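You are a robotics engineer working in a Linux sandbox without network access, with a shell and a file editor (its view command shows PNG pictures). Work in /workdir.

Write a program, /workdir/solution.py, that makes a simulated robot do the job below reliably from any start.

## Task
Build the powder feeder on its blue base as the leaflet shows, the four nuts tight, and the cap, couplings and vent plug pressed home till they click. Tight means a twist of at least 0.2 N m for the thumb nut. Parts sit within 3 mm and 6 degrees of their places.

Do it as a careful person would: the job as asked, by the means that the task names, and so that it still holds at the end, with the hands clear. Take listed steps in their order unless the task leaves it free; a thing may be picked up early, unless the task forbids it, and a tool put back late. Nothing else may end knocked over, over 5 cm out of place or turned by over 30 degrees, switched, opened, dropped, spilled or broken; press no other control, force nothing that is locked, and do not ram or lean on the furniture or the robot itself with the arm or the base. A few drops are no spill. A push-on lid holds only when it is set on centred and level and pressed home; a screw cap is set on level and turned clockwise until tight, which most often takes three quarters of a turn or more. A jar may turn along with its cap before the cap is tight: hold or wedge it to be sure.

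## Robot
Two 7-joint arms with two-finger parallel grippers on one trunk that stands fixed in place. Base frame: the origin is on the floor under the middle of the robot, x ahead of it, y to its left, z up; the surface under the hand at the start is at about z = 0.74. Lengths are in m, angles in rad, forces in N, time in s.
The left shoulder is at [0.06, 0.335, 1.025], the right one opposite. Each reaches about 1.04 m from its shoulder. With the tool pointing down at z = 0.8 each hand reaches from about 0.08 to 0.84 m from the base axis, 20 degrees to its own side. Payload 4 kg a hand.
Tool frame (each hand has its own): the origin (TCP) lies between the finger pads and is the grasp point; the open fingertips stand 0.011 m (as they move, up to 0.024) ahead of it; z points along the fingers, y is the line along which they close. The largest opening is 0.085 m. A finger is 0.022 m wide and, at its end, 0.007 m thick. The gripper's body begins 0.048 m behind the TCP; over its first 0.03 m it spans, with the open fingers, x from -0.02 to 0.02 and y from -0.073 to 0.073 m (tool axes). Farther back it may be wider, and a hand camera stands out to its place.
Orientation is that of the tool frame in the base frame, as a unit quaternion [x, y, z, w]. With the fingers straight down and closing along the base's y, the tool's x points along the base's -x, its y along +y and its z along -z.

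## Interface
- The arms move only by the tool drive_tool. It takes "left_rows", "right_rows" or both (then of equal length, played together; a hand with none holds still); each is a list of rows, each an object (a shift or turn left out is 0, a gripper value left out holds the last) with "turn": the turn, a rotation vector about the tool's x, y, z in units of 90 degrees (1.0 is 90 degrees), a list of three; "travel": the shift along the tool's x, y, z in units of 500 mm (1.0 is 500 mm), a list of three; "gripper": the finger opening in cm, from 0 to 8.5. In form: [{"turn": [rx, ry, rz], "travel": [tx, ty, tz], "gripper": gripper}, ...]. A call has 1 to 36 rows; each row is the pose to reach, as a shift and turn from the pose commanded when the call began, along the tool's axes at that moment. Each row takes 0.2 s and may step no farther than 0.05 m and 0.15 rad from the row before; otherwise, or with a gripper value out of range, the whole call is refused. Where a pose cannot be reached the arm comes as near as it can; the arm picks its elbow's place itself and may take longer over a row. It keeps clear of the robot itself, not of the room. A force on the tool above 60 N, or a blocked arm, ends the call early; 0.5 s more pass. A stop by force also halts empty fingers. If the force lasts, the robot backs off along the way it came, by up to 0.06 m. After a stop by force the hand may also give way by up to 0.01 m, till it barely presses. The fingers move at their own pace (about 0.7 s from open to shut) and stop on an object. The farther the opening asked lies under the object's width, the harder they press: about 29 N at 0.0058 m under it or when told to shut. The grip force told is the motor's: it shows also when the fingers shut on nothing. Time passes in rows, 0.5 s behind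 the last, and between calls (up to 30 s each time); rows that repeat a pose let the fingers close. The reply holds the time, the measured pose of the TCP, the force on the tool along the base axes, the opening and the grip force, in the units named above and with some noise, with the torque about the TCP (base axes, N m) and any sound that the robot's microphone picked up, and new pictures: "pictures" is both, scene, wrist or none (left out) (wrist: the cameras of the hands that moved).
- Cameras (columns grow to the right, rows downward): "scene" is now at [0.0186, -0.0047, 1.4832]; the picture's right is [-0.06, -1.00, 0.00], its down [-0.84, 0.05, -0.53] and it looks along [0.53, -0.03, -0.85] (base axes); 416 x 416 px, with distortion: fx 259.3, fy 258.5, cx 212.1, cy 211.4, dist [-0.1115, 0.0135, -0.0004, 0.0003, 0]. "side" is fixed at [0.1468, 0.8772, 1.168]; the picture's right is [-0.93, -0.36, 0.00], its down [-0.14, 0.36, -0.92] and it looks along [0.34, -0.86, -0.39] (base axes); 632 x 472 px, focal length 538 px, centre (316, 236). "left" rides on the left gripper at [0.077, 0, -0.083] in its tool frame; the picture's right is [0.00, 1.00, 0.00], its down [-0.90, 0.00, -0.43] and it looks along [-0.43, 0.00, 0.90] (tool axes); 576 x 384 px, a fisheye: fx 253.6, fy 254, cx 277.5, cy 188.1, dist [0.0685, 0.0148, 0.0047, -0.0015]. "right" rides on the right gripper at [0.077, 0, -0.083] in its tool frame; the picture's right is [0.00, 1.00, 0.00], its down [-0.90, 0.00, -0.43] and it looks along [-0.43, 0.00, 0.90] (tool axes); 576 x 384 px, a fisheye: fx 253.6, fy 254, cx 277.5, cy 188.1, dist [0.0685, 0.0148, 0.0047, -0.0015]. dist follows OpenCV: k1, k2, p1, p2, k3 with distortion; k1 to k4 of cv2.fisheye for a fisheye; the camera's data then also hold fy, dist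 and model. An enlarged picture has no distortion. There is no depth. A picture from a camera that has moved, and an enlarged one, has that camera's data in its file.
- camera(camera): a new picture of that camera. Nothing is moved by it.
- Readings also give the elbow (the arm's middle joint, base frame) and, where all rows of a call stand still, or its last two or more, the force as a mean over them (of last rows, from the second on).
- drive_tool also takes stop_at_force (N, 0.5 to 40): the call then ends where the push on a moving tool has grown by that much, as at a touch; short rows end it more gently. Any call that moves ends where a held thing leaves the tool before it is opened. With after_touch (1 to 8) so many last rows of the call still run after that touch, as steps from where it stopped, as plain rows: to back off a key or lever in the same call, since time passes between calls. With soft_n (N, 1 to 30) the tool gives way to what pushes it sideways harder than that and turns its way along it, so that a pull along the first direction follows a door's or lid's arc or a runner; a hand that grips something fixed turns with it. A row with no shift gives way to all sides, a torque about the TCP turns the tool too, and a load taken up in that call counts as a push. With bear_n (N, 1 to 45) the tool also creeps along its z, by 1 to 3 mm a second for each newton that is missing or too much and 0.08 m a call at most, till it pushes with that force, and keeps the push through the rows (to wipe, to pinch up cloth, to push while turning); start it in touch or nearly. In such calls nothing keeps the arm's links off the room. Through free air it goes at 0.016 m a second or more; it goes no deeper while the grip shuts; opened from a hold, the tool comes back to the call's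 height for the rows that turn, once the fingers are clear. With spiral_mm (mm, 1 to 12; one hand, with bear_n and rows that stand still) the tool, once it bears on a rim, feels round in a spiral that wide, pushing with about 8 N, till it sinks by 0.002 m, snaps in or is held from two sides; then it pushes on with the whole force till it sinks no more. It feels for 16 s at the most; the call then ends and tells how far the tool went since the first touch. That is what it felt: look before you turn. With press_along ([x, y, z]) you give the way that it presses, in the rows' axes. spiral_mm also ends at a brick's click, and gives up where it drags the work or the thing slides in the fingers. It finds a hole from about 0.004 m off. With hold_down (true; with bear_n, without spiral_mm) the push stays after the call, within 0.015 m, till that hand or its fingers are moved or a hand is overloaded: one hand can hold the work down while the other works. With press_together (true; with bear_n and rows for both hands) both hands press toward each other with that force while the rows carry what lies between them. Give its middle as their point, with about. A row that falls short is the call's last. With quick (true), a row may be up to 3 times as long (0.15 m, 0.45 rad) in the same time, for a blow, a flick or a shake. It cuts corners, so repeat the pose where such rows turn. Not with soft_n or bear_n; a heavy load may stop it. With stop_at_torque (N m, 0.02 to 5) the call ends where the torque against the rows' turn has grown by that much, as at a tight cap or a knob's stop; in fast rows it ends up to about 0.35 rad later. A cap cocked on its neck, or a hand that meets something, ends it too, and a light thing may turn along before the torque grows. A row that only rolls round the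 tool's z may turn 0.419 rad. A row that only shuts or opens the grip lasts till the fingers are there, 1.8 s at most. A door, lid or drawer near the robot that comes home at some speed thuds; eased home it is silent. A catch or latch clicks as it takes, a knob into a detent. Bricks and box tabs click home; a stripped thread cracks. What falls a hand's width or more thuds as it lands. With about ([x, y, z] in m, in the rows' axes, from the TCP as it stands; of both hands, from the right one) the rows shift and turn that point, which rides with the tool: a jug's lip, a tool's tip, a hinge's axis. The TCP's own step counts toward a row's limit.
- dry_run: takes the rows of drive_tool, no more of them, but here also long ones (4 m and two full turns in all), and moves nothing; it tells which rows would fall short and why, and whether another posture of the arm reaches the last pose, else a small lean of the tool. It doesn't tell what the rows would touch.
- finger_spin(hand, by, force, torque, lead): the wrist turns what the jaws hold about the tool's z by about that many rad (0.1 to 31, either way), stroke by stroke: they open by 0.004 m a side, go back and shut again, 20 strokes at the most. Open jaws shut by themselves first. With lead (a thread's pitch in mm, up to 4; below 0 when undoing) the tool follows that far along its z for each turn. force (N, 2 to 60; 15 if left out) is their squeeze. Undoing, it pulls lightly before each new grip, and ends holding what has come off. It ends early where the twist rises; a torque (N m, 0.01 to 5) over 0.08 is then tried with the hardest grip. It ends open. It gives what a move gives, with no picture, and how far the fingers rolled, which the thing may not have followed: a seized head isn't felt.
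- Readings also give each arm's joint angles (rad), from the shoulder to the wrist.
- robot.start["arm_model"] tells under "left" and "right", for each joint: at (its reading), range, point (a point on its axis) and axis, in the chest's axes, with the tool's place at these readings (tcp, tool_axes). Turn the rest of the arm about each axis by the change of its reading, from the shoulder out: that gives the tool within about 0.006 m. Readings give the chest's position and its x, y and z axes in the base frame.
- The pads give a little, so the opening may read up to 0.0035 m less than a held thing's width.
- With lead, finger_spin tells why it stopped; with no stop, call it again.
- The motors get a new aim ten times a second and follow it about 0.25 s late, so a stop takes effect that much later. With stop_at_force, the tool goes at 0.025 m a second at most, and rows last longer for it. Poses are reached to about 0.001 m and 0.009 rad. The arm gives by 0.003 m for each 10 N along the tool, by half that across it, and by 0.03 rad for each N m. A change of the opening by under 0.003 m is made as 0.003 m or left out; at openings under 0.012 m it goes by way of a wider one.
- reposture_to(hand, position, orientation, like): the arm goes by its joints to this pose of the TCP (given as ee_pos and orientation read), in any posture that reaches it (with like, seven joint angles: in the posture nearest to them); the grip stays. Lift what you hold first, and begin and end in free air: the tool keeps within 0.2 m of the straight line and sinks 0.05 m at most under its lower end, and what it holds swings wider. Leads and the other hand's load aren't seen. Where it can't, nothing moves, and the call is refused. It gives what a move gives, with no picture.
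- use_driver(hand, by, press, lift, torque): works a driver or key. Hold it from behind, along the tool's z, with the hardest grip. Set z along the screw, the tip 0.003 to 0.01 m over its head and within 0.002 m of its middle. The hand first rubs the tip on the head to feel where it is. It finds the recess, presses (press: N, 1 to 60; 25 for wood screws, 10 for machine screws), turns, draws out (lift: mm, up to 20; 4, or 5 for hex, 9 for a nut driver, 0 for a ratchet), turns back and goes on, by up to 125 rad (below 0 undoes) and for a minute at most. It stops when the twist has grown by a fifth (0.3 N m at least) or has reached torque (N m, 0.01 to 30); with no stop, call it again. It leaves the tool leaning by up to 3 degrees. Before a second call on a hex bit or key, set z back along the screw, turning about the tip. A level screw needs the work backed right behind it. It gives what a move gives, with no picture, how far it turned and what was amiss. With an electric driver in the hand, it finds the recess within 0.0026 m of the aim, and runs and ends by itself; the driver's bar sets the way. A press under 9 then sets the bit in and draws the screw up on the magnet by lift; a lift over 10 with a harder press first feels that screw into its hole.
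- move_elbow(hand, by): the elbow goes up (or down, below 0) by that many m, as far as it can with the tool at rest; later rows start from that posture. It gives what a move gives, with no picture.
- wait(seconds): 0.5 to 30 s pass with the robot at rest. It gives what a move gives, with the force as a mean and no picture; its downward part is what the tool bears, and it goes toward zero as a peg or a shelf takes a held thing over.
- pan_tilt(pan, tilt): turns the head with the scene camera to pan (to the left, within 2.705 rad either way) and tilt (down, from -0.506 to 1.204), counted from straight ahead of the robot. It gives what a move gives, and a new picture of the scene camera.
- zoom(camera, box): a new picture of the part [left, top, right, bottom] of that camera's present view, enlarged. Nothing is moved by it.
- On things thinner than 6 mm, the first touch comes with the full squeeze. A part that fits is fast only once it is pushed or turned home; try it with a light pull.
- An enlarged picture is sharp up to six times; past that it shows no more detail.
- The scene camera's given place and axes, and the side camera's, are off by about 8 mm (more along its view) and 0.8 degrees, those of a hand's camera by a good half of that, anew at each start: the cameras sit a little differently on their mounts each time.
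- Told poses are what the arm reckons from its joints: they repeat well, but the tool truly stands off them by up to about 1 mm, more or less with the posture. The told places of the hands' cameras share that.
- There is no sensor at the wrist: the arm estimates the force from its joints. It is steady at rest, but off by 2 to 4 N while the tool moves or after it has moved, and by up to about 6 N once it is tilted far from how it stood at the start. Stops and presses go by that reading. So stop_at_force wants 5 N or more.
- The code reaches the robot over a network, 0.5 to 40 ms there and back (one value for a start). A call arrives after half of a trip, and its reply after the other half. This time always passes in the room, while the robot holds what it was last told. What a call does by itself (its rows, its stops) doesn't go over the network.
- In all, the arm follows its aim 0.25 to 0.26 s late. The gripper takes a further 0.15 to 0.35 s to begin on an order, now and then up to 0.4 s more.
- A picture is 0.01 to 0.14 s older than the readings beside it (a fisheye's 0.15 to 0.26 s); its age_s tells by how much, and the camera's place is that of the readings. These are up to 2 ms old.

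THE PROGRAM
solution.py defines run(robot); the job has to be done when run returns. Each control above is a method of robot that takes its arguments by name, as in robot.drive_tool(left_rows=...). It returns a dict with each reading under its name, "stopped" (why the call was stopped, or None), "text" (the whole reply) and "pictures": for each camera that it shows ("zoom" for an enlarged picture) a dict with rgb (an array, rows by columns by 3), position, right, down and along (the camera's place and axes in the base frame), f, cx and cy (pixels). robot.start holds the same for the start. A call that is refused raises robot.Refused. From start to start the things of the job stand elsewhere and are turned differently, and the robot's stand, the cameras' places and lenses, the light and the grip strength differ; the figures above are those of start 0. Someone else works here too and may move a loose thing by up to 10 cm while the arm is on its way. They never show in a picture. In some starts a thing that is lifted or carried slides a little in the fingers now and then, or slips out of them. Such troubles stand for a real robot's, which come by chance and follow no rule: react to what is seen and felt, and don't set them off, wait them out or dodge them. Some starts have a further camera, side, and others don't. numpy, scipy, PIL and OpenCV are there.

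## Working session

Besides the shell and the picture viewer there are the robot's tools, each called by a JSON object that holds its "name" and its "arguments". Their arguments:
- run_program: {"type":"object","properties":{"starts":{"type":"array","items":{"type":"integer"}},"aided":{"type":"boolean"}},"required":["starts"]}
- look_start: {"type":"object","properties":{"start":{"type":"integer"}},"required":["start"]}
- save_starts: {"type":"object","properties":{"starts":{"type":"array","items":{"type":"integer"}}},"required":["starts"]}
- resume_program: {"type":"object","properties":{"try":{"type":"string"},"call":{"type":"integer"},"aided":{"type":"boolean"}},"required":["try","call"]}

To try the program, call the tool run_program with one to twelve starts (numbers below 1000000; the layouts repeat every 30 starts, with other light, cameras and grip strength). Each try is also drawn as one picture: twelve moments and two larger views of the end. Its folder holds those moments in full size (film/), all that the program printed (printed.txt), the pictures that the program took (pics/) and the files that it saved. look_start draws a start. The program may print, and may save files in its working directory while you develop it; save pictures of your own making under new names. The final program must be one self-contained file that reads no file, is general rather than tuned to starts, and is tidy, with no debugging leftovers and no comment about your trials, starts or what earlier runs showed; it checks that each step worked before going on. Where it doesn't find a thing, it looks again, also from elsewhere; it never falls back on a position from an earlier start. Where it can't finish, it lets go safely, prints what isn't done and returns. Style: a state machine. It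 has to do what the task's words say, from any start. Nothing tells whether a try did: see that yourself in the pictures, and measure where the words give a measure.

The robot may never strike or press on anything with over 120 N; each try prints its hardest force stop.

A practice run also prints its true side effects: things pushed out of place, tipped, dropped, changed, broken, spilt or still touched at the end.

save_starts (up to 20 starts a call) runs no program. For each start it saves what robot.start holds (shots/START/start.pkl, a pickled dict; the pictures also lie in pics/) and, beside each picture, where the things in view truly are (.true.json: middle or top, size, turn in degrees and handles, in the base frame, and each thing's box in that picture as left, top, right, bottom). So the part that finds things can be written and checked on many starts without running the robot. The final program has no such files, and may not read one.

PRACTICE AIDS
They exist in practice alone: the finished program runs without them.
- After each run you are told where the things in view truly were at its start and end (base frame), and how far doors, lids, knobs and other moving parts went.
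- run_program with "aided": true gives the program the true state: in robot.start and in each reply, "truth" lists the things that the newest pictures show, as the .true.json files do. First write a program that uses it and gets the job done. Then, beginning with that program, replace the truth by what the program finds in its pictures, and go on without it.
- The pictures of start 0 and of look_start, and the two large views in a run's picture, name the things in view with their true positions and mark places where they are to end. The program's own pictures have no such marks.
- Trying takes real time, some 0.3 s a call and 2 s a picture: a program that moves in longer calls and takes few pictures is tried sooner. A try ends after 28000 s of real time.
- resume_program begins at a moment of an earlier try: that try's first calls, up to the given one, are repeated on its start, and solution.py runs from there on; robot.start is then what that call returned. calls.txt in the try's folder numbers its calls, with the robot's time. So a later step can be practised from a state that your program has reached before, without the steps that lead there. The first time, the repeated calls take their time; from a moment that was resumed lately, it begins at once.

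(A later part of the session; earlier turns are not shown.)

```bash
cat /tmp/c.txt /tmp/a.txt /tmp/b.txt; top -bn1 | head -12
```

```text
missing ['stirrer']
== 12 [ 204. -498.] [900. 747.] (array([636., 417.]), 6.0) 41.0s 85 75 79 81 70 66 65 70 62 75 84 84 69 71 90 79 77 72 87 78
    funnel           0.70 [527.41 -33.58 773.5 ] lean 0 yaw -0 err 0.6 0
    stirrer NONE
missing ['sight tube']
== 7 [ 255. -648.] [948. 648.] (array([687., 315.]), -1.5) 31.0s 83 73 91 90 73 66 69 80 75 86 79 85 79 71 91 85 80 78 85 75
    sight tube NONE
== 11
  green coupling  r PARK    rack c7.8 hc0.6 w16 | d655 t-37 s0.22 room 25 | d527 t53 s0.83 room 25
The feeder is built.
   hops 28 cpu 33 sim 587
== 13
  yellow coupling l PARK         c14.3 hc0.0 w16 | d609 t18 s0.29 room 25 | d613 t18 s0.04 room 25
  yellow coupling r PARK    rack c10.8 hc0.6 w16 | d277 t65 s0.90 room 2 | d638 t-25 s0.00 room 23
  green coupling  r PARK    rack c7.3 hc0.6 w16 | d352 t-45 s0.62 room 10 | d532 t45 s0.65 room 25
  vent plug       l PARK    rack c7.0 hc1.2 w18 | d626 t55 s0.63 room 5 | d575 t-35 s0.14 room 25
The feeder is built.
   hops 27 cpu 36 sim 552
== 14
  nut             l SCREW        c7.2 hc0.0 w28 | d728 t0 s0.96 room 12 | d728 t0 s0.96 room 12
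  yellow coupling r PARK         c13.6 hc0.0 w16 | d648 t10 s0.00 room 25 | d672 t10 s0.16 room 16
  green coupling  l PARK    rack c6.9 hc0.2 w16 | d690 t-25 s0.41 room 25 | d681 t65 s0.55 room 25
The feeder is built.
   hops 27 cpu 33 sim 553
== 15
  vent plug       r PARK    rack c6.6 hc1.5 w18 | d434 t-45 s0.00 room 10 | d534 t45 s0.65 room 25
The feeder is built.
   hops 27 cpu 32 sim 523
== 16
  yellow coupling r PARK    rack c8.4 hc0.2 w16 | d571 t-25 s0.77 room 10 | d679 t65 s0.64 room 25
  green coupling  r PARK    rack c6.5 hc0.2 w16 | d572 t-25 s0.18 room 10 | d679 t65 s0.64 room 25
The feeder is built.
   hops 26 cpu 30 sim 524
== 17
  yellow coupling r CLICK        c9.9 hc2.3 w16 | d267 t65 s0.98 room 2 | d586 t-25 s0.25 room 10
   ROLL 3.055567055170216
   ROLL 3.2224600727425257
   ROLL 3.2224600727425257
   ROLL 3.3958758446287742
   ROLL 3.590981190964543
   ROLL 3.9392010053482105
   ROLL 4.40693588745845
   ROLL 4.917364518150638
   ROLL 5.320182831553842
   ROLL 5.584821153206547
   ROLL 5.7546619773249885
   ROLL 5.7570268568071645
   ROLL 5.746530906488164
   ROLL 5.6257783288146355
   ROLL 5.504725990982007
   ROLL 5.383379486124171
   ROLL 5.261746632292161
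   ROLL 5.139835095876247
   ROLL 5.017652379085271
   ROLL 4.895205808730444
   ROLL 4.772502527054444
   ROLL 4.649549483648122
   ROLL 4.526353427663536
   ROLL 4.40292090249754
   ROLL 4.279258241417235
   ROLL 4.155371562164274
   ROLL 4.031266763914462
   ROLL 3.906949524283368
   ROLL 3.7824252962762674
   ROLL 3.657699305876439
   ROLL 3.532776549711916
   ROLL 3.4076617931034017
   ROLL 3.282359567169652
   ROLL 3.156874166208577
   ROLL 3.03120964525243
  green coupling  r PARK    rack c6.6 hc0.2 w16 | d590 t-25 s0.00 room 21 | d694 t65 s0.68 room 25
The feeder is built.
   hops 26 cpu 23 sim 561
== 18
  green coupling  r PARK         c8.9 hc0.0 w16 | d436 t-18 s0.00 room 25 | d559 t-18 s0.00 room 21
  vent plug       r PARK         c8.9 hc0.0 w18 | d506 t10 s0.42 room 15 | d616 t10 s0.06 room 25
The feeder is built.
   hops 29 cpu 56 sim 598
== 19
  yellow coupling l PARK         c11.0 hc0.0 w16 | d649 t-10 s0.06 room 10 | d549 t-10 s0.00 room 15
  green coupling  r PARK    rack c7.0 hc0.3 w16 | d584 t-30 s0.00 room 20 | d624 t60 s0.75 room 25
The feeder is built.
   hops 27 cpu 30 sim 529
== 20
  yellow coupling r PARK         c14.1 hc2.3 w31 | d599 t-0 s0.00 room 4 | d453 t-0 s0.45 room 25
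  green coupling  l PARK    rack c7.1 hc0.2 w16 | d640 t-25 s0.69 room 25 | d673 t65 s0.50 room 25
  vent plug       r PARK         c10.3 hc2.0 w22 | d503 t-10 s0.18 room 24 | d508 t-10 s0.00 room 14
The feeder is built.
   hops 28 cpu 61 sim 554
== 1
  yellow coupling r PARK         c13.2 hc2.0 w31 | d553 t-0 s0.02 room 14 | d653 t-0 s0.08 room 25
  vent plug       r PARK         c9.4 hc0.1 w18 | d438 t-30 s0.00 room 25 | d645 t-30 s0.23 room 20
The feeder is built.
   hops 28 cpu 43 sim 576
== 2
  yellow coupling r PARK         c14.0 hc0.0 w16 | d576 t10 s0.26 room 6 | d693 t10 s0.46 room 7
  green coupling  r PARK    rack c9.4 hc0.6 w16 | d269 t-45 s0.96 room 10 | d579 t45 s0.54 room 25
  vent plug       l PARK    rack c6.7 hc0.3 w18 | d711 t-25 s0.71 room 25 | d661 t65 s0.47 room 15
The feeder is built.
   hops 27 cpu 30 sim 555
== 3
  green coupling  r PARK         c13.5 hc0.0 w16 | d693 t18 s0.45 room 12 | d650 t18 s0.09 room 25
The feeder is built.
   hops 29 cpu 39 sim 604
== 4
  black shoe      l PARK         c9.8 hc2.0 w58 | d645 t0 s0.00 room 7 | d521 t0 s0.17 room 25
  black shoe      l SET          c4.1 hc0.6 w22 | d648 t55 s0.71 room 21 | d686 t-30 s0.50 room 7
  vent plug       r PARK         c8.3 hc0.0 w18 | d409 t-10 s0.28 room 25 | d568 t-10 s0.00 room 15
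The feeder is built.
   hops 30 cpu 56 sim 618
== 5
  nut             l SCREW        c4.7 hc0.0 w28 | d529 t0 s0.13 room 2 | d585 t0 s0.00 room 12
  vent plug       r PARK         c10.3 hc0.0 w18 | d591 t10 s0.14 room 4 | d532 t10 s0.13 room 25
The feeder is built.
   hops 28 cpu 53 sim 547
== 6
  yellow coupling l PARK    rack c7.5 hc0.6 w16 | d536 t-37 s0.69 room 25 | d670 t53 s0.59 room 25
The feeder is built.
   hops 26 cpu 26 sim 534
== 7
  yellow coupling r PARK         c12.8 hc0.0 w16 | d659 t10 s0.00 room 16 | d620 t10 s0.04 room 25
  green coupling  l PARK    rack c8.1 hc0.6 w16 | d458 t-37 s0.35 room 2 | d673 t53 s0.18 room 25
  vent plug       r PARK         c9.8 hc0.1 w18 | d366 t-30 s0.16 room 25 | d608 t-30 s0.13 room 11
The feeder is built.
   hops 28 cpu 49 sim 605
== 8
  vent plug       r PARK         c9.1 hc0.0 w18 | d408 t-10 s0.28 room 25 | d505 t-10 s0.00 room 18
The feeder is built.
   hops 28 cpu 42 sim 578
== 9
  vent plug       r PARK    rack c7.8 hc0.3 w18 | d414 t-25 s0.00 room 5 | d638 t65 s0.80 room 25
The feeder is built.
   hops 27 cpu 36 sim 539
== 12
  yellow coupling l PARK         c13.0 hc0.1 w16 | d467 t-30 s0.00 room 14 | d642 t-30 s0.00 room 23
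  vent plug       r PARK    rack c8.8 hc1.5 w18 | d283 t-45 s0.85 room 10 | d539 t45 s0.65 room 25
The feeder is built.
   hops 27 cpu 30 sim 529
== 21
The feeder is built.
   hops 26 cpu 25 sim 541
== 25
  green coupling  r PARK    rack c7.3 hc0.6 w16 | d629 t-37 s0.54 room 8 | d653 t53 s0.58 room 25
  vent plug       r PARK         c8.6 hc0.1 w18 | d656 t-30 s0.00 room 11 | d612 t-30 s0.00 room 24
The feeder is built.
   hops 28 cpu 47 sim 571
top - 00:59:14 up  2:30,  0 users,  load average: 1.51, 1.64, 1.15
Tasks: 83 total, 2 running, 81 sleep, 0 d-sleep, 0 stopped, 0 zombie
%Cpu(s): 50.0 us,  2.4 sy,  0.0 ni, 47.6 id,  0.0 wa,  0.0 hi,  0.0 si,  0.0 st 
MiB Mem :   3984.7 total,   3461.7 free,    429.3 used,    317.2 buff/cache     
MiB Swap:      0.0 total,      0.0 free,      0.0 used.   3555.4 avail Mem 

  PID USER      PR  NI    VIRT    RES    SHR S  %CPU  %MEM     TIME+ COMMAND
 3973 agent     20   0  429448 119612  48520 R 100.0   2.9   8:31.11 python3.13
    1 root      10 -10   65836  13544   9984 S   0.0   0.3   0:28.23 process_a+
    2 root      20   0       0      0      0 S   0.0   0.0   0:00.00 kthreadd
    3 root      20   0       0      0      0 S   0.0   0.0   0:00.00 pool_work+
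    4 root       0 -20       0      0      0 I   0.0   0.0   0:00.00 kworker/R+
```

```bash
cd /workdir && ls -la . src dev && wc -l src/*
```

```text
.:
total 108
drwxr-xr-x  9 agent agent  4096 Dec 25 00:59 .
drwxr-xr-x 22 root  root   4096 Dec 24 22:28 ..
drwx------  3 agent agent  4096 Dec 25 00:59 .config
drwxr-xr-x  3 agent agent  4096 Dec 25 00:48 dev
drwxr-xr-x  2 agent agent  4096 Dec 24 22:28 pics
drwxr-xr-x 38 agent agent  4096 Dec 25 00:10 runs
drwxr-xr-x 32 agent agent  4096 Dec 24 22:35 shots
-rw-r--r--  1 agent agent 63444 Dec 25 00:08 solution.py
drwxr-xr-x  2 agent agent  4096 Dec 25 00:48 src
drwxr-xr-x  3 agent agent  4096 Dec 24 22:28 start0

dev:
total 72
drwxr-xr-x 3 agent agent 4096 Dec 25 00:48 .
drwxr-xr-x 9 agent agent 4096 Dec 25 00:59 ..
-rw-r--r-- 1 agent agent  319 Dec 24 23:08 build.py
-rw-r--r-- 1 agent agent 5085 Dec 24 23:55 devlib.py
-rw-r--r-- 1 agent agent 7995 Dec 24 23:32 exp1.py
-rw-r--r-- 1 agent agent  948 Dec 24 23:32 exp1_run.py
-rw-r--r-- 1 agent agent 1161 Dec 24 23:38 exp2_run.py
-rw-r--r-- 1 agent agent 2183 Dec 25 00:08 exp3_run.py
-rw-r--r-- 1 agent agent 2416 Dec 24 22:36 lib0.py
-rw-r--r-- 1 agent agent  564 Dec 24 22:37 mont.py
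-rw-r--r-- 1 agent agent  457 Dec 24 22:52 mount0.pkl
-rw-r--r-- 1 agent agent  742 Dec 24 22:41 ortho.py
-rw-r--r-- 1 agent agent 2355 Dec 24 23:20 spy.py
-rw-r--r-- 1 agent agent 1697 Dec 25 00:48 t_detect.py
-rw-r--r-- 1 agent agent 3269 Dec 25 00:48 t_plan.py
drwxr-xr-x 2 agent agent 4096 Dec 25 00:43 worlds

src:
total 120
drwxr-xr-x 2 agent agent  4096 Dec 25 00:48 .
drwxr-xr-x 9 agent agent  4096 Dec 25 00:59 ..
-rw-r--r-- 1 agent agent 11164 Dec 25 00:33 10_geometry.py
-rw-r--r-- 1 agent agent  6081 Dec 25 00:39 20_models.py
-rw-r--r-- 1 agent agent  3563 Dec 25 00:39 25_parts.py
-rw-r--r-- 1 agent agent 15039 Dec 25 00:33 30_vision.py
-rw-r--r-- 1 agent agent 18011 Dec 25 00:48 35_search.py
-rw-r--r-- 1 agent agent 10609 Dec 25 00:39 40_arm.py
-rw-r--r-- 1 agent agent 16209 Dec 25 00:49 50_planner.py
-rw-r--r-- 1 agent agent 23935 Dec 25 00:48 60_job.py
   297 src/10_geometry.py
   125 src/20_models.py
    86 src/25_parts.py
   305 src/30_vision.py
   376 src/35_search.py
   219 src/40_arm.py
   329 src/50_planner.py
   511 src/60_job.py
  2248 total
```

```bash
cd /workdir && cat src/10_geometry.py src/20_models.py
```

```text
"""Assembles the powder feeder on its blue base.

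Lengths are in mm and poses are 4x4 matrices in the robot's base frame. Parts are
found and measured by fitting their edge models to pictures of the hand cameras.
"""
import enum
import functools
import itertools
import math
from dataclasses import dataclass, field, replace

import cv2
import numpy as np
from scipy import ndimage
from scipy.spatial.transform import Rotation

# ---------------------------------------------------------------------------
# Geometry
# ---------------------------------------------------------------------------

X, Y, Z = np.eye(3)
DEG = math.pi / 180


def unit(v):
    v = np.asarray(v, float)
    return v / (np.linalg.norm(v, axis=-1, keepdims=True) + 1e-12)


def dot(a, b):
    return np.sum(a * b, axis=-1)


def frame(position=(0, 0, 0), axes=None):
    pose = np.eye(4)
    pose[:3, 3] = position
    if axes is not None:
        pose[:3, :3] = axes
    return pose


def shift(x=0.0, y=0.0, z=0.0):
    return frame((x, y, z))


def turn(vector):
    return frame(axes=cv2.Rodrigues(np.asarray(vector, float))[0])


def turn_z(angle):
    return turn(Z * angle)


def turn_y(angle):
    return turn(Y * angle)


def rotvec(pose):
    return Rotation.from_matrix(pose[:3, :3]).as_rotvec()


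def inverse(pose):
    back = pose[:3, :3].T
    return frame(-back @ pose[:3, 3], back)


def apply(pose, points):
    return np.asarray(points, float) @ pose[:3, :3].T + pose[:3, 3]


def place(pose):
    return pose[:3, 3].copy()


def heading(pose):
    return math.atan2(pose[1, 0], pose[0, 0])


def bearing(angle):
    return np.array([math.cos(angle), math.sin(angle), 0.0])


def wrap(angle, period=2 * math.pi):
    return (angle + period / 2) % period - period / 2


def angle_between(a, b):
    return math.acos(float(np.clip(unit(a) @ unit(b), -1, 1)))


def swing(a, b):
    """The shortest turn that takes direction a to direction b."""
    return turn(unit(np.cross(a, b)) * angle_between(a, b))


def level(position, yaw=0.0):
    return frame(position) @ turn_z(yaw)


def raised(pose, height):
    return shift(z=height) @ pose


def apart(a, b):
    """How far two poses differ; a turn counts as 100 mm to the radian."""
    change = inverse(a) @ b
    return np.linalg.norm(place(change)) + 100 * np.linalg.norm(rotvec(change))


# ---------------------------------------------------------------------------
# Solids and their edges
# ---------------------------------------------------------------------------


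def circle(centre, radius, step, fewest=24):
    count = int(np.clip(2 * math.pi * radius / step, fewest, 200))
    a = (np.arange(count) + 0.5) * 2 * math.pi / count
    cos, sin, zero = np.cos(a), np.sin(a), np.zeros(count)
    return centre + radius * np.stack([cos, sin, zero], 1), np.stack([-sin, cos, zero], 1)


def segment(a, b, step):
    length = np.linalg.norm(b - a)
    count = int(np.clip(length / step, 1, 60))
    t = (np.arange(count)[:, None] + 0.75) / (count + 0.5)
    return a + t * (b - a), np.tile((b - a) / length, (count, 1))


class Lathe:
    """A solid of revolution. Its (radius, height) profile runs upward on the outside."""

    def __init__(self, profile, paint, at=(0, 0, 0), axes=None, clear=False):
        self.profile = np.array(profile, float)
        self.paint, self.clear = paint, clear
        self.pose = frame(at, axes)
        self.back = inverse(self.pose)
        self.faces = [(a, b) for a, b in zip(self.profile, np.roll(self.profile, -1, 0))
                      if a[0] > 0 or b[0] > 0]

    def edges(self, eye, step):
        eye = apply(self.back, eye)
        found = [circle(Z * z, r, step) for r, z in self.profile if r > 0]
        for (r0, z0), (r1, z1) in self.faces:
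            if z1 - z0 < 2:
                continue
            cos = (r0 + (r1 - r0) / (z1 - z0) * (eye[2] - z0)) / (math.hypot(*eye[:2]) + 1e-9)
            if abs(cos) < 0.97:
                for side in (-1, 1):
                    out = bearing(math.atan2(eye[1], eye[0]) + side * math.acos(cos))
                    found.append(segment((r0 + 0.02) * out + z0 * Z, (r1 + 0.02) * out + z1 * Z, step))
        return [(apply(self.pose, p), t @ self.pose[:3, :3].T) for p, t in found]

    def surface(self, step):
        rings = [circle(Z * z, r, step, fewest=3)[0] for a, b in self.faces
                 for r, z in np.linspace(a, b, math.ceil(np.linalg.norm(b - a) / step), endpoint=False)]
        return apply(self.pose, np.vstack(rings))

    def hit(self, eye, rays):
        """How many ray lengths from the eye each ray first meets the solid."""
        eye, rays = apply(self.back, eye), rays @ self.back[:3, :3].T
        first = np.full(len(rays), np.inf)
        flat = rays[:, 0] ** 2 + rays[:, 1] ** 2
        mixed = rays[:, :2] @ eye[:2]
        off = eye[:2] @ eye[:2]
        with np.errstate(all="ignore"):
            for (r0, z0), (r1, z1) in self.faces:
                if z0 == z1:
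                    t = (z0 - eye[2]) / rays[:, 2]
                    square = off + 2 * t * mixed + t * t * flat
                    inside = (square >= min(r0, r1) ** 2) & (square <= max(r0, r1) ** 2)
                    first = np.where(inside & (t > 0) & (t < first), t, first)
                    continue
                slope = (r1 - r0) / (z1 - z0)
                r, growth = r0 + slope * (eye[2] - z0), slope * rays[:, 2]
                a, b = flat - growth ** 2, mixed - r * growth
                root = np.sqrt(b * b - a * (off - r * r))
                for t in ((-b - root) / a, (-b + root) / a):
                    z = eye[2] + t * rays[:, 2]
                    inside = (z >= min(z0, z1)) & (z <= max(z0, z1))
                    first = np.where(inside & (t > 0) & (t < first), t, first)
        return first

    def distance(self, points):
        """Distance of points from the solid, below 0 inside it."""
        p = apply(self.back, points)
        q = np.stack([np.hypot(p[:, 0], p[:, 1]), p[:, 2]], 1)
        nearest = np.full(len(q), np.inf)
        inside = np.zeros(len(q), bool)
        for a, b in self.faces:
            t = np.clip((q - a) @ (b - a) / ((b - a) @ (b - a)), 0, 1)
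            nearest = np.minimum(nearest, np.linalg.norm(q - a - t[:, None] * (b - a), axis=1))
            if a[1] != b[1]:
                r = a[0] + (q[:, 1] - a[1]) * (b[0] - a[0]) / (b[1] - a[1])
                inside ^= ((a[1] > q[:, 1]) != (b[1] > q[:, 1])) & (q[:, 0] < r)
        return np.where(inside, -nearest, nearest)


class Block:
    """A box with x, y and z ranges; its edges are rounded by the given radius."""

    clear = False

    def __init__(self, x, y, z, paint, rounding=0.0):
        self.low, self.high = np.array([x, y, z], float).T
        self.paint, self.rounding = paint, rounding

    def edges(self, eye, step):
        found = []
        for along in range(3):
            i, j = (along + 1) % 3, (along + 2) % 3
            for si, sj in itertools.product((-1, 1), repeat=2):
                a = self.low + self.rounding
                a[i] = (self.high if si > 0 else self.low)[i] - si * self.rounding
                a[j] = (self.high if sj > 0 else self.low)[j] - sj * self.rounding
                toward = np.array([si * (eye - a)[i], sj * (eye - a)[j]])
                if toward.max() <= 0:
                    continue
                normal = unit([1, 1] if toward.min() > 0 else np.abs(toward[::-1]))
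                a[i] += si * normal[0] * self.rounding
                a[j] += sj * normal[1] * self.rounding
                b = a.copy()
                b[along] = self.high[along] - self.rounding
                found.append(segment(a, b, step))
        return found

    def surface(self, step):
        ticks = [np.linspace(a, b, math.ceil((b - a) / step) + 1) for a, b in zip(self.low, self.high)]
        points = np.stack(np.meshgrid(*ticks), -1).reshape(-1, 3)
        return points[self.distance(points) > -0.01]

    def hit(self, eye, rays):
        with np.errstate(all="ignore"):
            a = (self.low + self.rounding - eye) / rays
            b = (self.high - self.rounding - eye) / rays
        enter, leave = np.minimum(a, b).max(1), np.maximum(a, b).min(1)
        return np.where((enter < leave) & (enter > 0), enter, np.inf)

    def distance(self, points):
        out = np.maximum(self.low - points, points - self.high)
        return np.linalg.norm(np.maximum(out, 0), axis=1) + np.minimum(out.max(1), 0)


class Model:
    """A rigid thing: solids, and the circles (x, y, z, r) and rectangles on their tops."""

    def __init__(self, solids, circles=(), slots=()):
        self.solids, self.circles, self.slots = solids, circles, slots
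        self.corners = np.vstack([p for s in solids for side in (-1, 1)
                                  for p, _ in s.edges(side * np.full(3, 1e4), 2.0)])
        self.low, self.high = self.corners.min(0), self.corners.max(0)
        self.middle = (self.low + self.high) / 2
        self.radius = np.linalg.norm(self.corners - self.middle, axis=1).max()

    def skin(self):
        """Points all over the surface, and the paint at each."""
        step = np.clip(self.radius / 10, 2.5, 6)
        patches = [solid.surface(step) for solid in self.solids]
        paints = np.repeat([solid.paint for solid in self.solids], [len(patch) for patch in patches])
        return np.vstack(patches), paints

    def edges(self, eye, step):
        """Points on the edges, their directions and the number of the edge of each."""
        found = [edge for solid in self.solids for edge in solid.edges(eye, step)]
        found += [circle(np.array(c[:3], float), c[3], step) for c in self.circles]
        for x, y, z, width, length in self.slots:
            corners = np.array([x, y, z]) + np.array(
                [[-1, -1, 0], [1, -1, 0], [1, 1, 0], [-1, 1, 0]]) * [width / 2, length / 2, 0]
            found += [segment(a, b, step) for a, b in zip(corners, np.roll(corners, -1, 0))]
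        numbers = np.concatenate([np.full(len(p), k) for k, (p, _) in enumerate(found)])
        return np.vstack([p for p, _ in found]), np.vstack([t for _, t in found]), numbers

    def hit(self, eye, rays):
        first = np.full(len(rays), np.inf)
        for solid in self.solids:
            if not solid.clear:
                first = np.minimum(first, solid.hit(eye, rays))
        return first

    def distance(self, points):
        return np.min([solid.distance(points) for solid in self.solids], axis=0)


def hidden(eye, points, things):
    """Which points the things, (model, pose) pairs, hide from the eye."""
    rays = points - eye
    length = np.linalg.norm(rays, axis=1)
    covered = np.zeros(len(points), bool)
    for model, pose in things:
        to_middle = apply(pose, model.middle) - eye
        along = rays @ to_middle / length
        near = ~covered & (to_middle @ to_middle - along ** 2 < model.radius ** 2)
        if near.any():
            back = inverse(pose)
            first = model.hit(apply(back, eye), rays[near] @ back[:3, :3].T)
            covered[near] = (1 - first) * length[near] > 0.25
    return covered


# ---------------------------------------------------------------------------
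# The feeder, its parts and the hand
# ---------------------------------------------------------------------------

TABLE_Z = 740.0
CORNERS = [(-54, -54), (54, 54), (54, -54), (-54, 54)]
STUD_TOP = 107.0


def lathe(paint, *profile, **options):
    return Model([Lathe(profile, paint, **options)])


CONNECTOR = lathe("black", (0, 70), (12.8, 70), (12.8, 106.3), (0, 106.3),
                  at=(0, 0, 15.7), axes=turn_y(90 * DEG)[:3, :3])
BASE = Model([
    Block((-72, 72), (-72, 72), (0, 30), "blue", rounding=3.0),
    Lathe([(0, 30), (52, 30), (52, 33), (50, 35), (0, 35)], "metal"),
    Lathe([(0, 35), (7, 35), (7, 43), (0, 43)], "metal"),
    Block((-4.8, 4.8), (-4.8, 4.8), (43, 61.6), "metal"),
    Lathe([(0, 63), (3, 63), (3, 71.5), (2, 73), (0, 73)], "metal"),
    *CONNECTOR.solids,
    *[Lathe([(0, 30), (3.95, 30), (3.95, 106), (3, STUD_TOP), (0, STUD_TOP)], "metal", at=(x, y, 0))
      for x, y in CORNERS]])

RACK_TOP = 23.5
RACK = Model([Block((-55, 55), (-115, 115), (0, RACK_TOP), "slate")],
             circles=[(-32, -68, RACK_TOP, 4.3), (-32, -14, RACK_TOP, 4.3), (-32, 40, RACK_TOP, 4.3),
                      (22, 78, RACK_TOP, 12.4), (22, 14, RACK_TOP, 5.6)],
             slots=[(22, -38, RACK_TOP, 22, 16), (22, -92, RACK_TOP, 22, 16)])

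LEAFLET_WIDTH, LEAFLET_LEAN = 415.0, 35 * DEG
LEAFLET = Model([Block((0, 120), (-LEAFLET_WIDTH / 2, LEAFLET_WIDTH / 2), (0, 297), "white")])

GLIDE_RING = lathe("white", (7.5, 0), (22, 0), (22, 9.3), (21.3, 10), (8.2, 10), (7.5, 9.3))
DISC = Model([Lathe([(0, 0), (46, 0), (46, 6), (13.5, 6), (13.5, 18.3), (12.8, 19), (0, 19)], "metal")],
             circles=[(0, 0, 6, 33), (0, 0, 6, 39)], slots=[(0, 0, 19, 10.5, 10.5)])
CAP = lathe("red", (3, 0), (9, 0), (9, 12.9), (7.5, 14.4), (0, 14.4), (0, 10), (3, 10))
CHAMBER_RING = lathe("clear", (52.6, 0), (57.5, 0), (57.5, 52), (52.6, 52), clear=True)
COVER = Model([Block((-68, 68), (-68, 68), (0, 10), "metal"),
               Lathe([(12.4, 9.9), (20, 9.9), (20, 31.5), (19.5, 32), (13.9, 32), (12.4, 30.5)], "metal",
                     at=(0, 30, 0))],
              circles=[(x, y, 10, 4.6) for x, y in CORNERS]
              + [(x, -44, 10, r) for x in (-17, 17) for r in (4.3, 5.45, 10.8)],
              slots=[(x, -4, 10, 15.9, 21.9) for x in (-36, 36)])
NUT = lathe("brass", (4.3, 0), (8, 0), (8, 3), (13.8, 3), (13.8, 15), (4.3, 15))
FUNNEL = lathe("metal", (5.6, 0), (11, 0), (12, 1), (12, 18), (19, 18), (29, 41), (29, 55.5), (28.5, 56),
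               (26.5, 56), (25.5, 55), (25.5, 46), (21, 46), (5.6, 17.5))
STIRRER = lathe("brass", (0, 0), (4.2, 0), (5.2, 1), (5.2, 16), (13, 28), (6, 36), (6, 72), (5, 73), (0, 73))
SIGHT_TUBE = lathe("clear", (21, 0), (25, 0), (25, 56), (21, 56), clear=True)
SIEVE = lathe("orange", (0, 0), (19.5, 0), (20.5, 1), (20.5, 10), (26, 10), (26, 19.5), (25.5, 20),
              (18, 20), (17, 19), (17, 2), (0, 2))
LID = lathe("blue", (4.3, 0), (15.5, 0), (16.5, 1), (16.5, 8), (27.8, 8), (27.8, 19.2), (27, 20),
            (5.3, 20), (4.3, 19))
VENT_PLUG = lathe("black", (0, 0), (2.7, 0), (3.9, 1.8), (3.9, 9), (9, 9), (9, 20), (6, 23), (0, 23))


def shoe(paint):
    return Model([Block((-7.5, 7.5), (-10.5, 10.5), (0, 43), paint, rounding=0.8),
                  Block((-11, 11), (-14, 14), (41, 55), paint, rounding=1.2)])


def coupling(paint):
    return Model([Lathe([(0, 0), (2.8, 0), (3.9, 1.5), (3.9, 9), (0, 9)], "brass"),
                  Lathe([(0, 9), (8, 9), (8, 23.1), (7, 24.1), (6, 24.1), (6, 27.1), (7.45, 27.1),
                         (7.45, 30.1), (0, 30.1)], paint)])


PAD_LENGTH, PAD_WIDTH, PAD_THICKNESS, PAD_CORNER = 37.0, 22.0, 6.65, 4.5
WIDEST = 85.0
WRIST_BEHIND = 309.5


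def fingertip(opening):
    """How far the fingertips stand ahead of the tool's origin."""
    return math.sqrt(57.15 ** 2 - (opening / 2 - 5.8) ** 2) - 32.8


@functools.lru_cache(maxsize=64)
def hand_model(opening):
    """The hand and wrist in the tool's frame; the first six solids are the fingers."""
    tip, half = fingertip(opening), opening / 2

    def pair(width, inner, outer, back, front):
        return [Block((-width / 2, width / 2), sorted((side * (half + inner), side * (half + outer))),
                      (tip - back, tip - front), "black") for side in (-1, 1)]

    return Model([*pair(PAD_WIDTH, 0, PAD_THICKNESS, PAD_LENGTH, 0),
                  *pair(16, PAD_THICKNESS, 13.5, 40, 6),
                  *pair(36, 0.5, 31, 60, 38),
                  Block((-20, 20), (-73, 73), (-95, min(tip - 54, -44)), "black"),
                  Block((63, 99), (-16, 16), (-114, -79), "black"),
                  Block((36, 70), (-8, 8), (-124, -100), "black"),
                  Block((-56, -30), (-20, 20), (-118, -78), "black"),
                  Block((30, 76), (-48, 48), (-162, -136), "white"),
                  Lathe([(0, -WRIST_BEHIND - 45), (50, -WRIST_BEHIND - 45), (50, -230), (39, -190),
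                         (39, -92), (0, -92)], "white")])


def finger_shadow(opening):
    """What the fingers hide from the hand's camera."""
    return Model(hand_model(round(opening, 1)).solids[:6])


class PadEdges:
    """The edges of the two pads that the hand's camera sees best."""

    clear = True

    def __init__(self, opening):
        tip, x = fingertip(opening), PAD_WIDTH / 2
        back, front = tip - PAD_LENGTH, tip - PAD_CORNER - 0.5
        self.lines = []
        for side in (-1, 1):
            inner, outer = side * opening / 2, side * (opening / 2 + PAD_THICKNESS)
            self.lines += [((x, inner, back), (x, inner, front)), ((x, outer, back), (x, outer, front)),
                           ((x, inner, back), (x, outer, back)),
                           ((x - 1.1, inner, tip - 1.4), (x - 1.1, outer, tip - 1.4)),
                           ((-x, inner, back + 12), (-x, inner, front)),
                           ((5 - x, inner, tip), (x - 5, inner, tip))]

    def edges(self, eye, step):
        return [segment(np.array(a), np.array(b), step) for a, b in self.lines]
```

```bash
cd /workdir && cat src/25_parts.py
```

```text
# ---------------------------------------------------------------------------
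# How the parts rest and how they are held
# ---------------------------------------------------------------------------


@dataclass(frozen=True)
class Grip:
    """A line along which the fingers may close on a part.

    It runs through the point (0, offset, height) along the part's y axis, turned by spin.
    The fingertips stay above floor. A rough grip is only good for shifting the part on the table.
    """

    width: float
    height: float
    floor: float
    offset: float = 0.0
    spin: float = 0.0
    rough: bool = False


def all_round(width, height, floor, offset=0.0):
    return tuple(Grip(width, height, floor, offset, spin * DEG) for spin in range(0, 360, 15))


@dataclass(frozen=True, eq=False)
class Kind:
    """A kind of thing. It fits its place in so many turns about its axis; 0 stands for any.

    leans are the angles from upright at which it can also rest; sockets are its places in the rack.
    """

    name: str
    model: Model
    paint: str
    turns: int = 0
    grips: tuple = ()
    leans: tuple = ()
    sockets: tuple = ()

    @property
    def tippy(self):
        """Whether it needs a socket to stand safely."""
        return bool(self.sockets)

    def rests(self):
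        """Its poses on a level surface through the origin, the upright one first."""
        found = []
        for lean in (0, *self.leans):
            for spin in [grip.spin for grip in self.grips] if lean % 180 and self.turns else (0,):
                pose = turn_y(lean * DEG) @ turn_z(-spin)
                found.append(frame(-apply(pose, self.model.middle) * [1, 1, 0]
                                   - Z * apply(pose, self.model.corners)[:, 2].min()) @ pose)
        return found


def rack_socket(x, y, depth):
    return shift(x, y, RACK_TOP - depth)


STEM_SOCKETS = tuple(rack_socket(-32, y, 9) for y in (-68, -14, 40))
COVER_GRIPS = tuple(Grip(40, 22, 12, 30, spin * DEG, rough=spin != 0) for spin in range(-45, 46, 15))
SHOE_GRIPS = (Grip(28, 48.5, 43), Grip(22, 48.5, 43, spin=90 * DEG))

KINDS = {kind.name: kind for kind in [
    Kind("rack", RACK, "slate", 1),
    Kind("base", BASE, "blue", 1),
    Kind("cover", COVER, "metal", 1, COVER_GRIPS),
    Kind("disc", DISC, "metal", 4, all_round(27, 13, 7.5)),
    Kind("chamber ring", CHAMBER_RING, "clear", 0, all_round(5.4, 40, 28, offset=55.1)),
    Kind("lid", LID, "blue", 0, all_round(56, 14.5, 9.5), (90, 180)),
    Kind("sieve", SIEVE, "orange", 0, all_round(52, 15.5, 11.5), (90, 180)),
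    Kind("funnel", FUNNEL, "metal", 0, all_round(58, 49, 40), (67, 180), (rack_socket(22, 78, 18),)),
    Kind("glide ring", GLIDE_RING, "white", 0, all_round(44, 5.5, 1.5), (90,)),
    Kind("sight tube", SIGHT_TUBE, "clear", 0, all_round(50, 43, 30), (90,)),
    Kind("white shoe", shoe("white"), "white", 2, SHOE_GRIPS, (85, 180)),
    Kind("black shoe", shoe("black"), "black", 2, SHOE_GRIPS, (85, 180)),
    Kind("stirrer", STIRRER, "brass", 0, all_round(12, 66, 58), (74, 99), (rack_socket(22, 14, 16),)),
    Kind("green coupling", coupling("green"), "green", 0, all_round(16, 19, 11.5), (90, 180), STEM_SOCKETS),
    Kind("yellow coupling", coupling("yellow"), "yellow", 0, all_round(16, 19, 11.5), (90, 180), STEM_SOCKETS),
    Kind("nut", NUT, "brass", 0, all_round(27.6, 8.5, 3), (90, 180)),
    Kind("cap", CAP, "red", 0, all_round(18, 7.5, 2), (90, 180)),
    Kind("vent plug", VENT_PLUG, "black", 0, all_round(18, 15.5, 11), (90, 180), STEM_SOCKETS)]}
```

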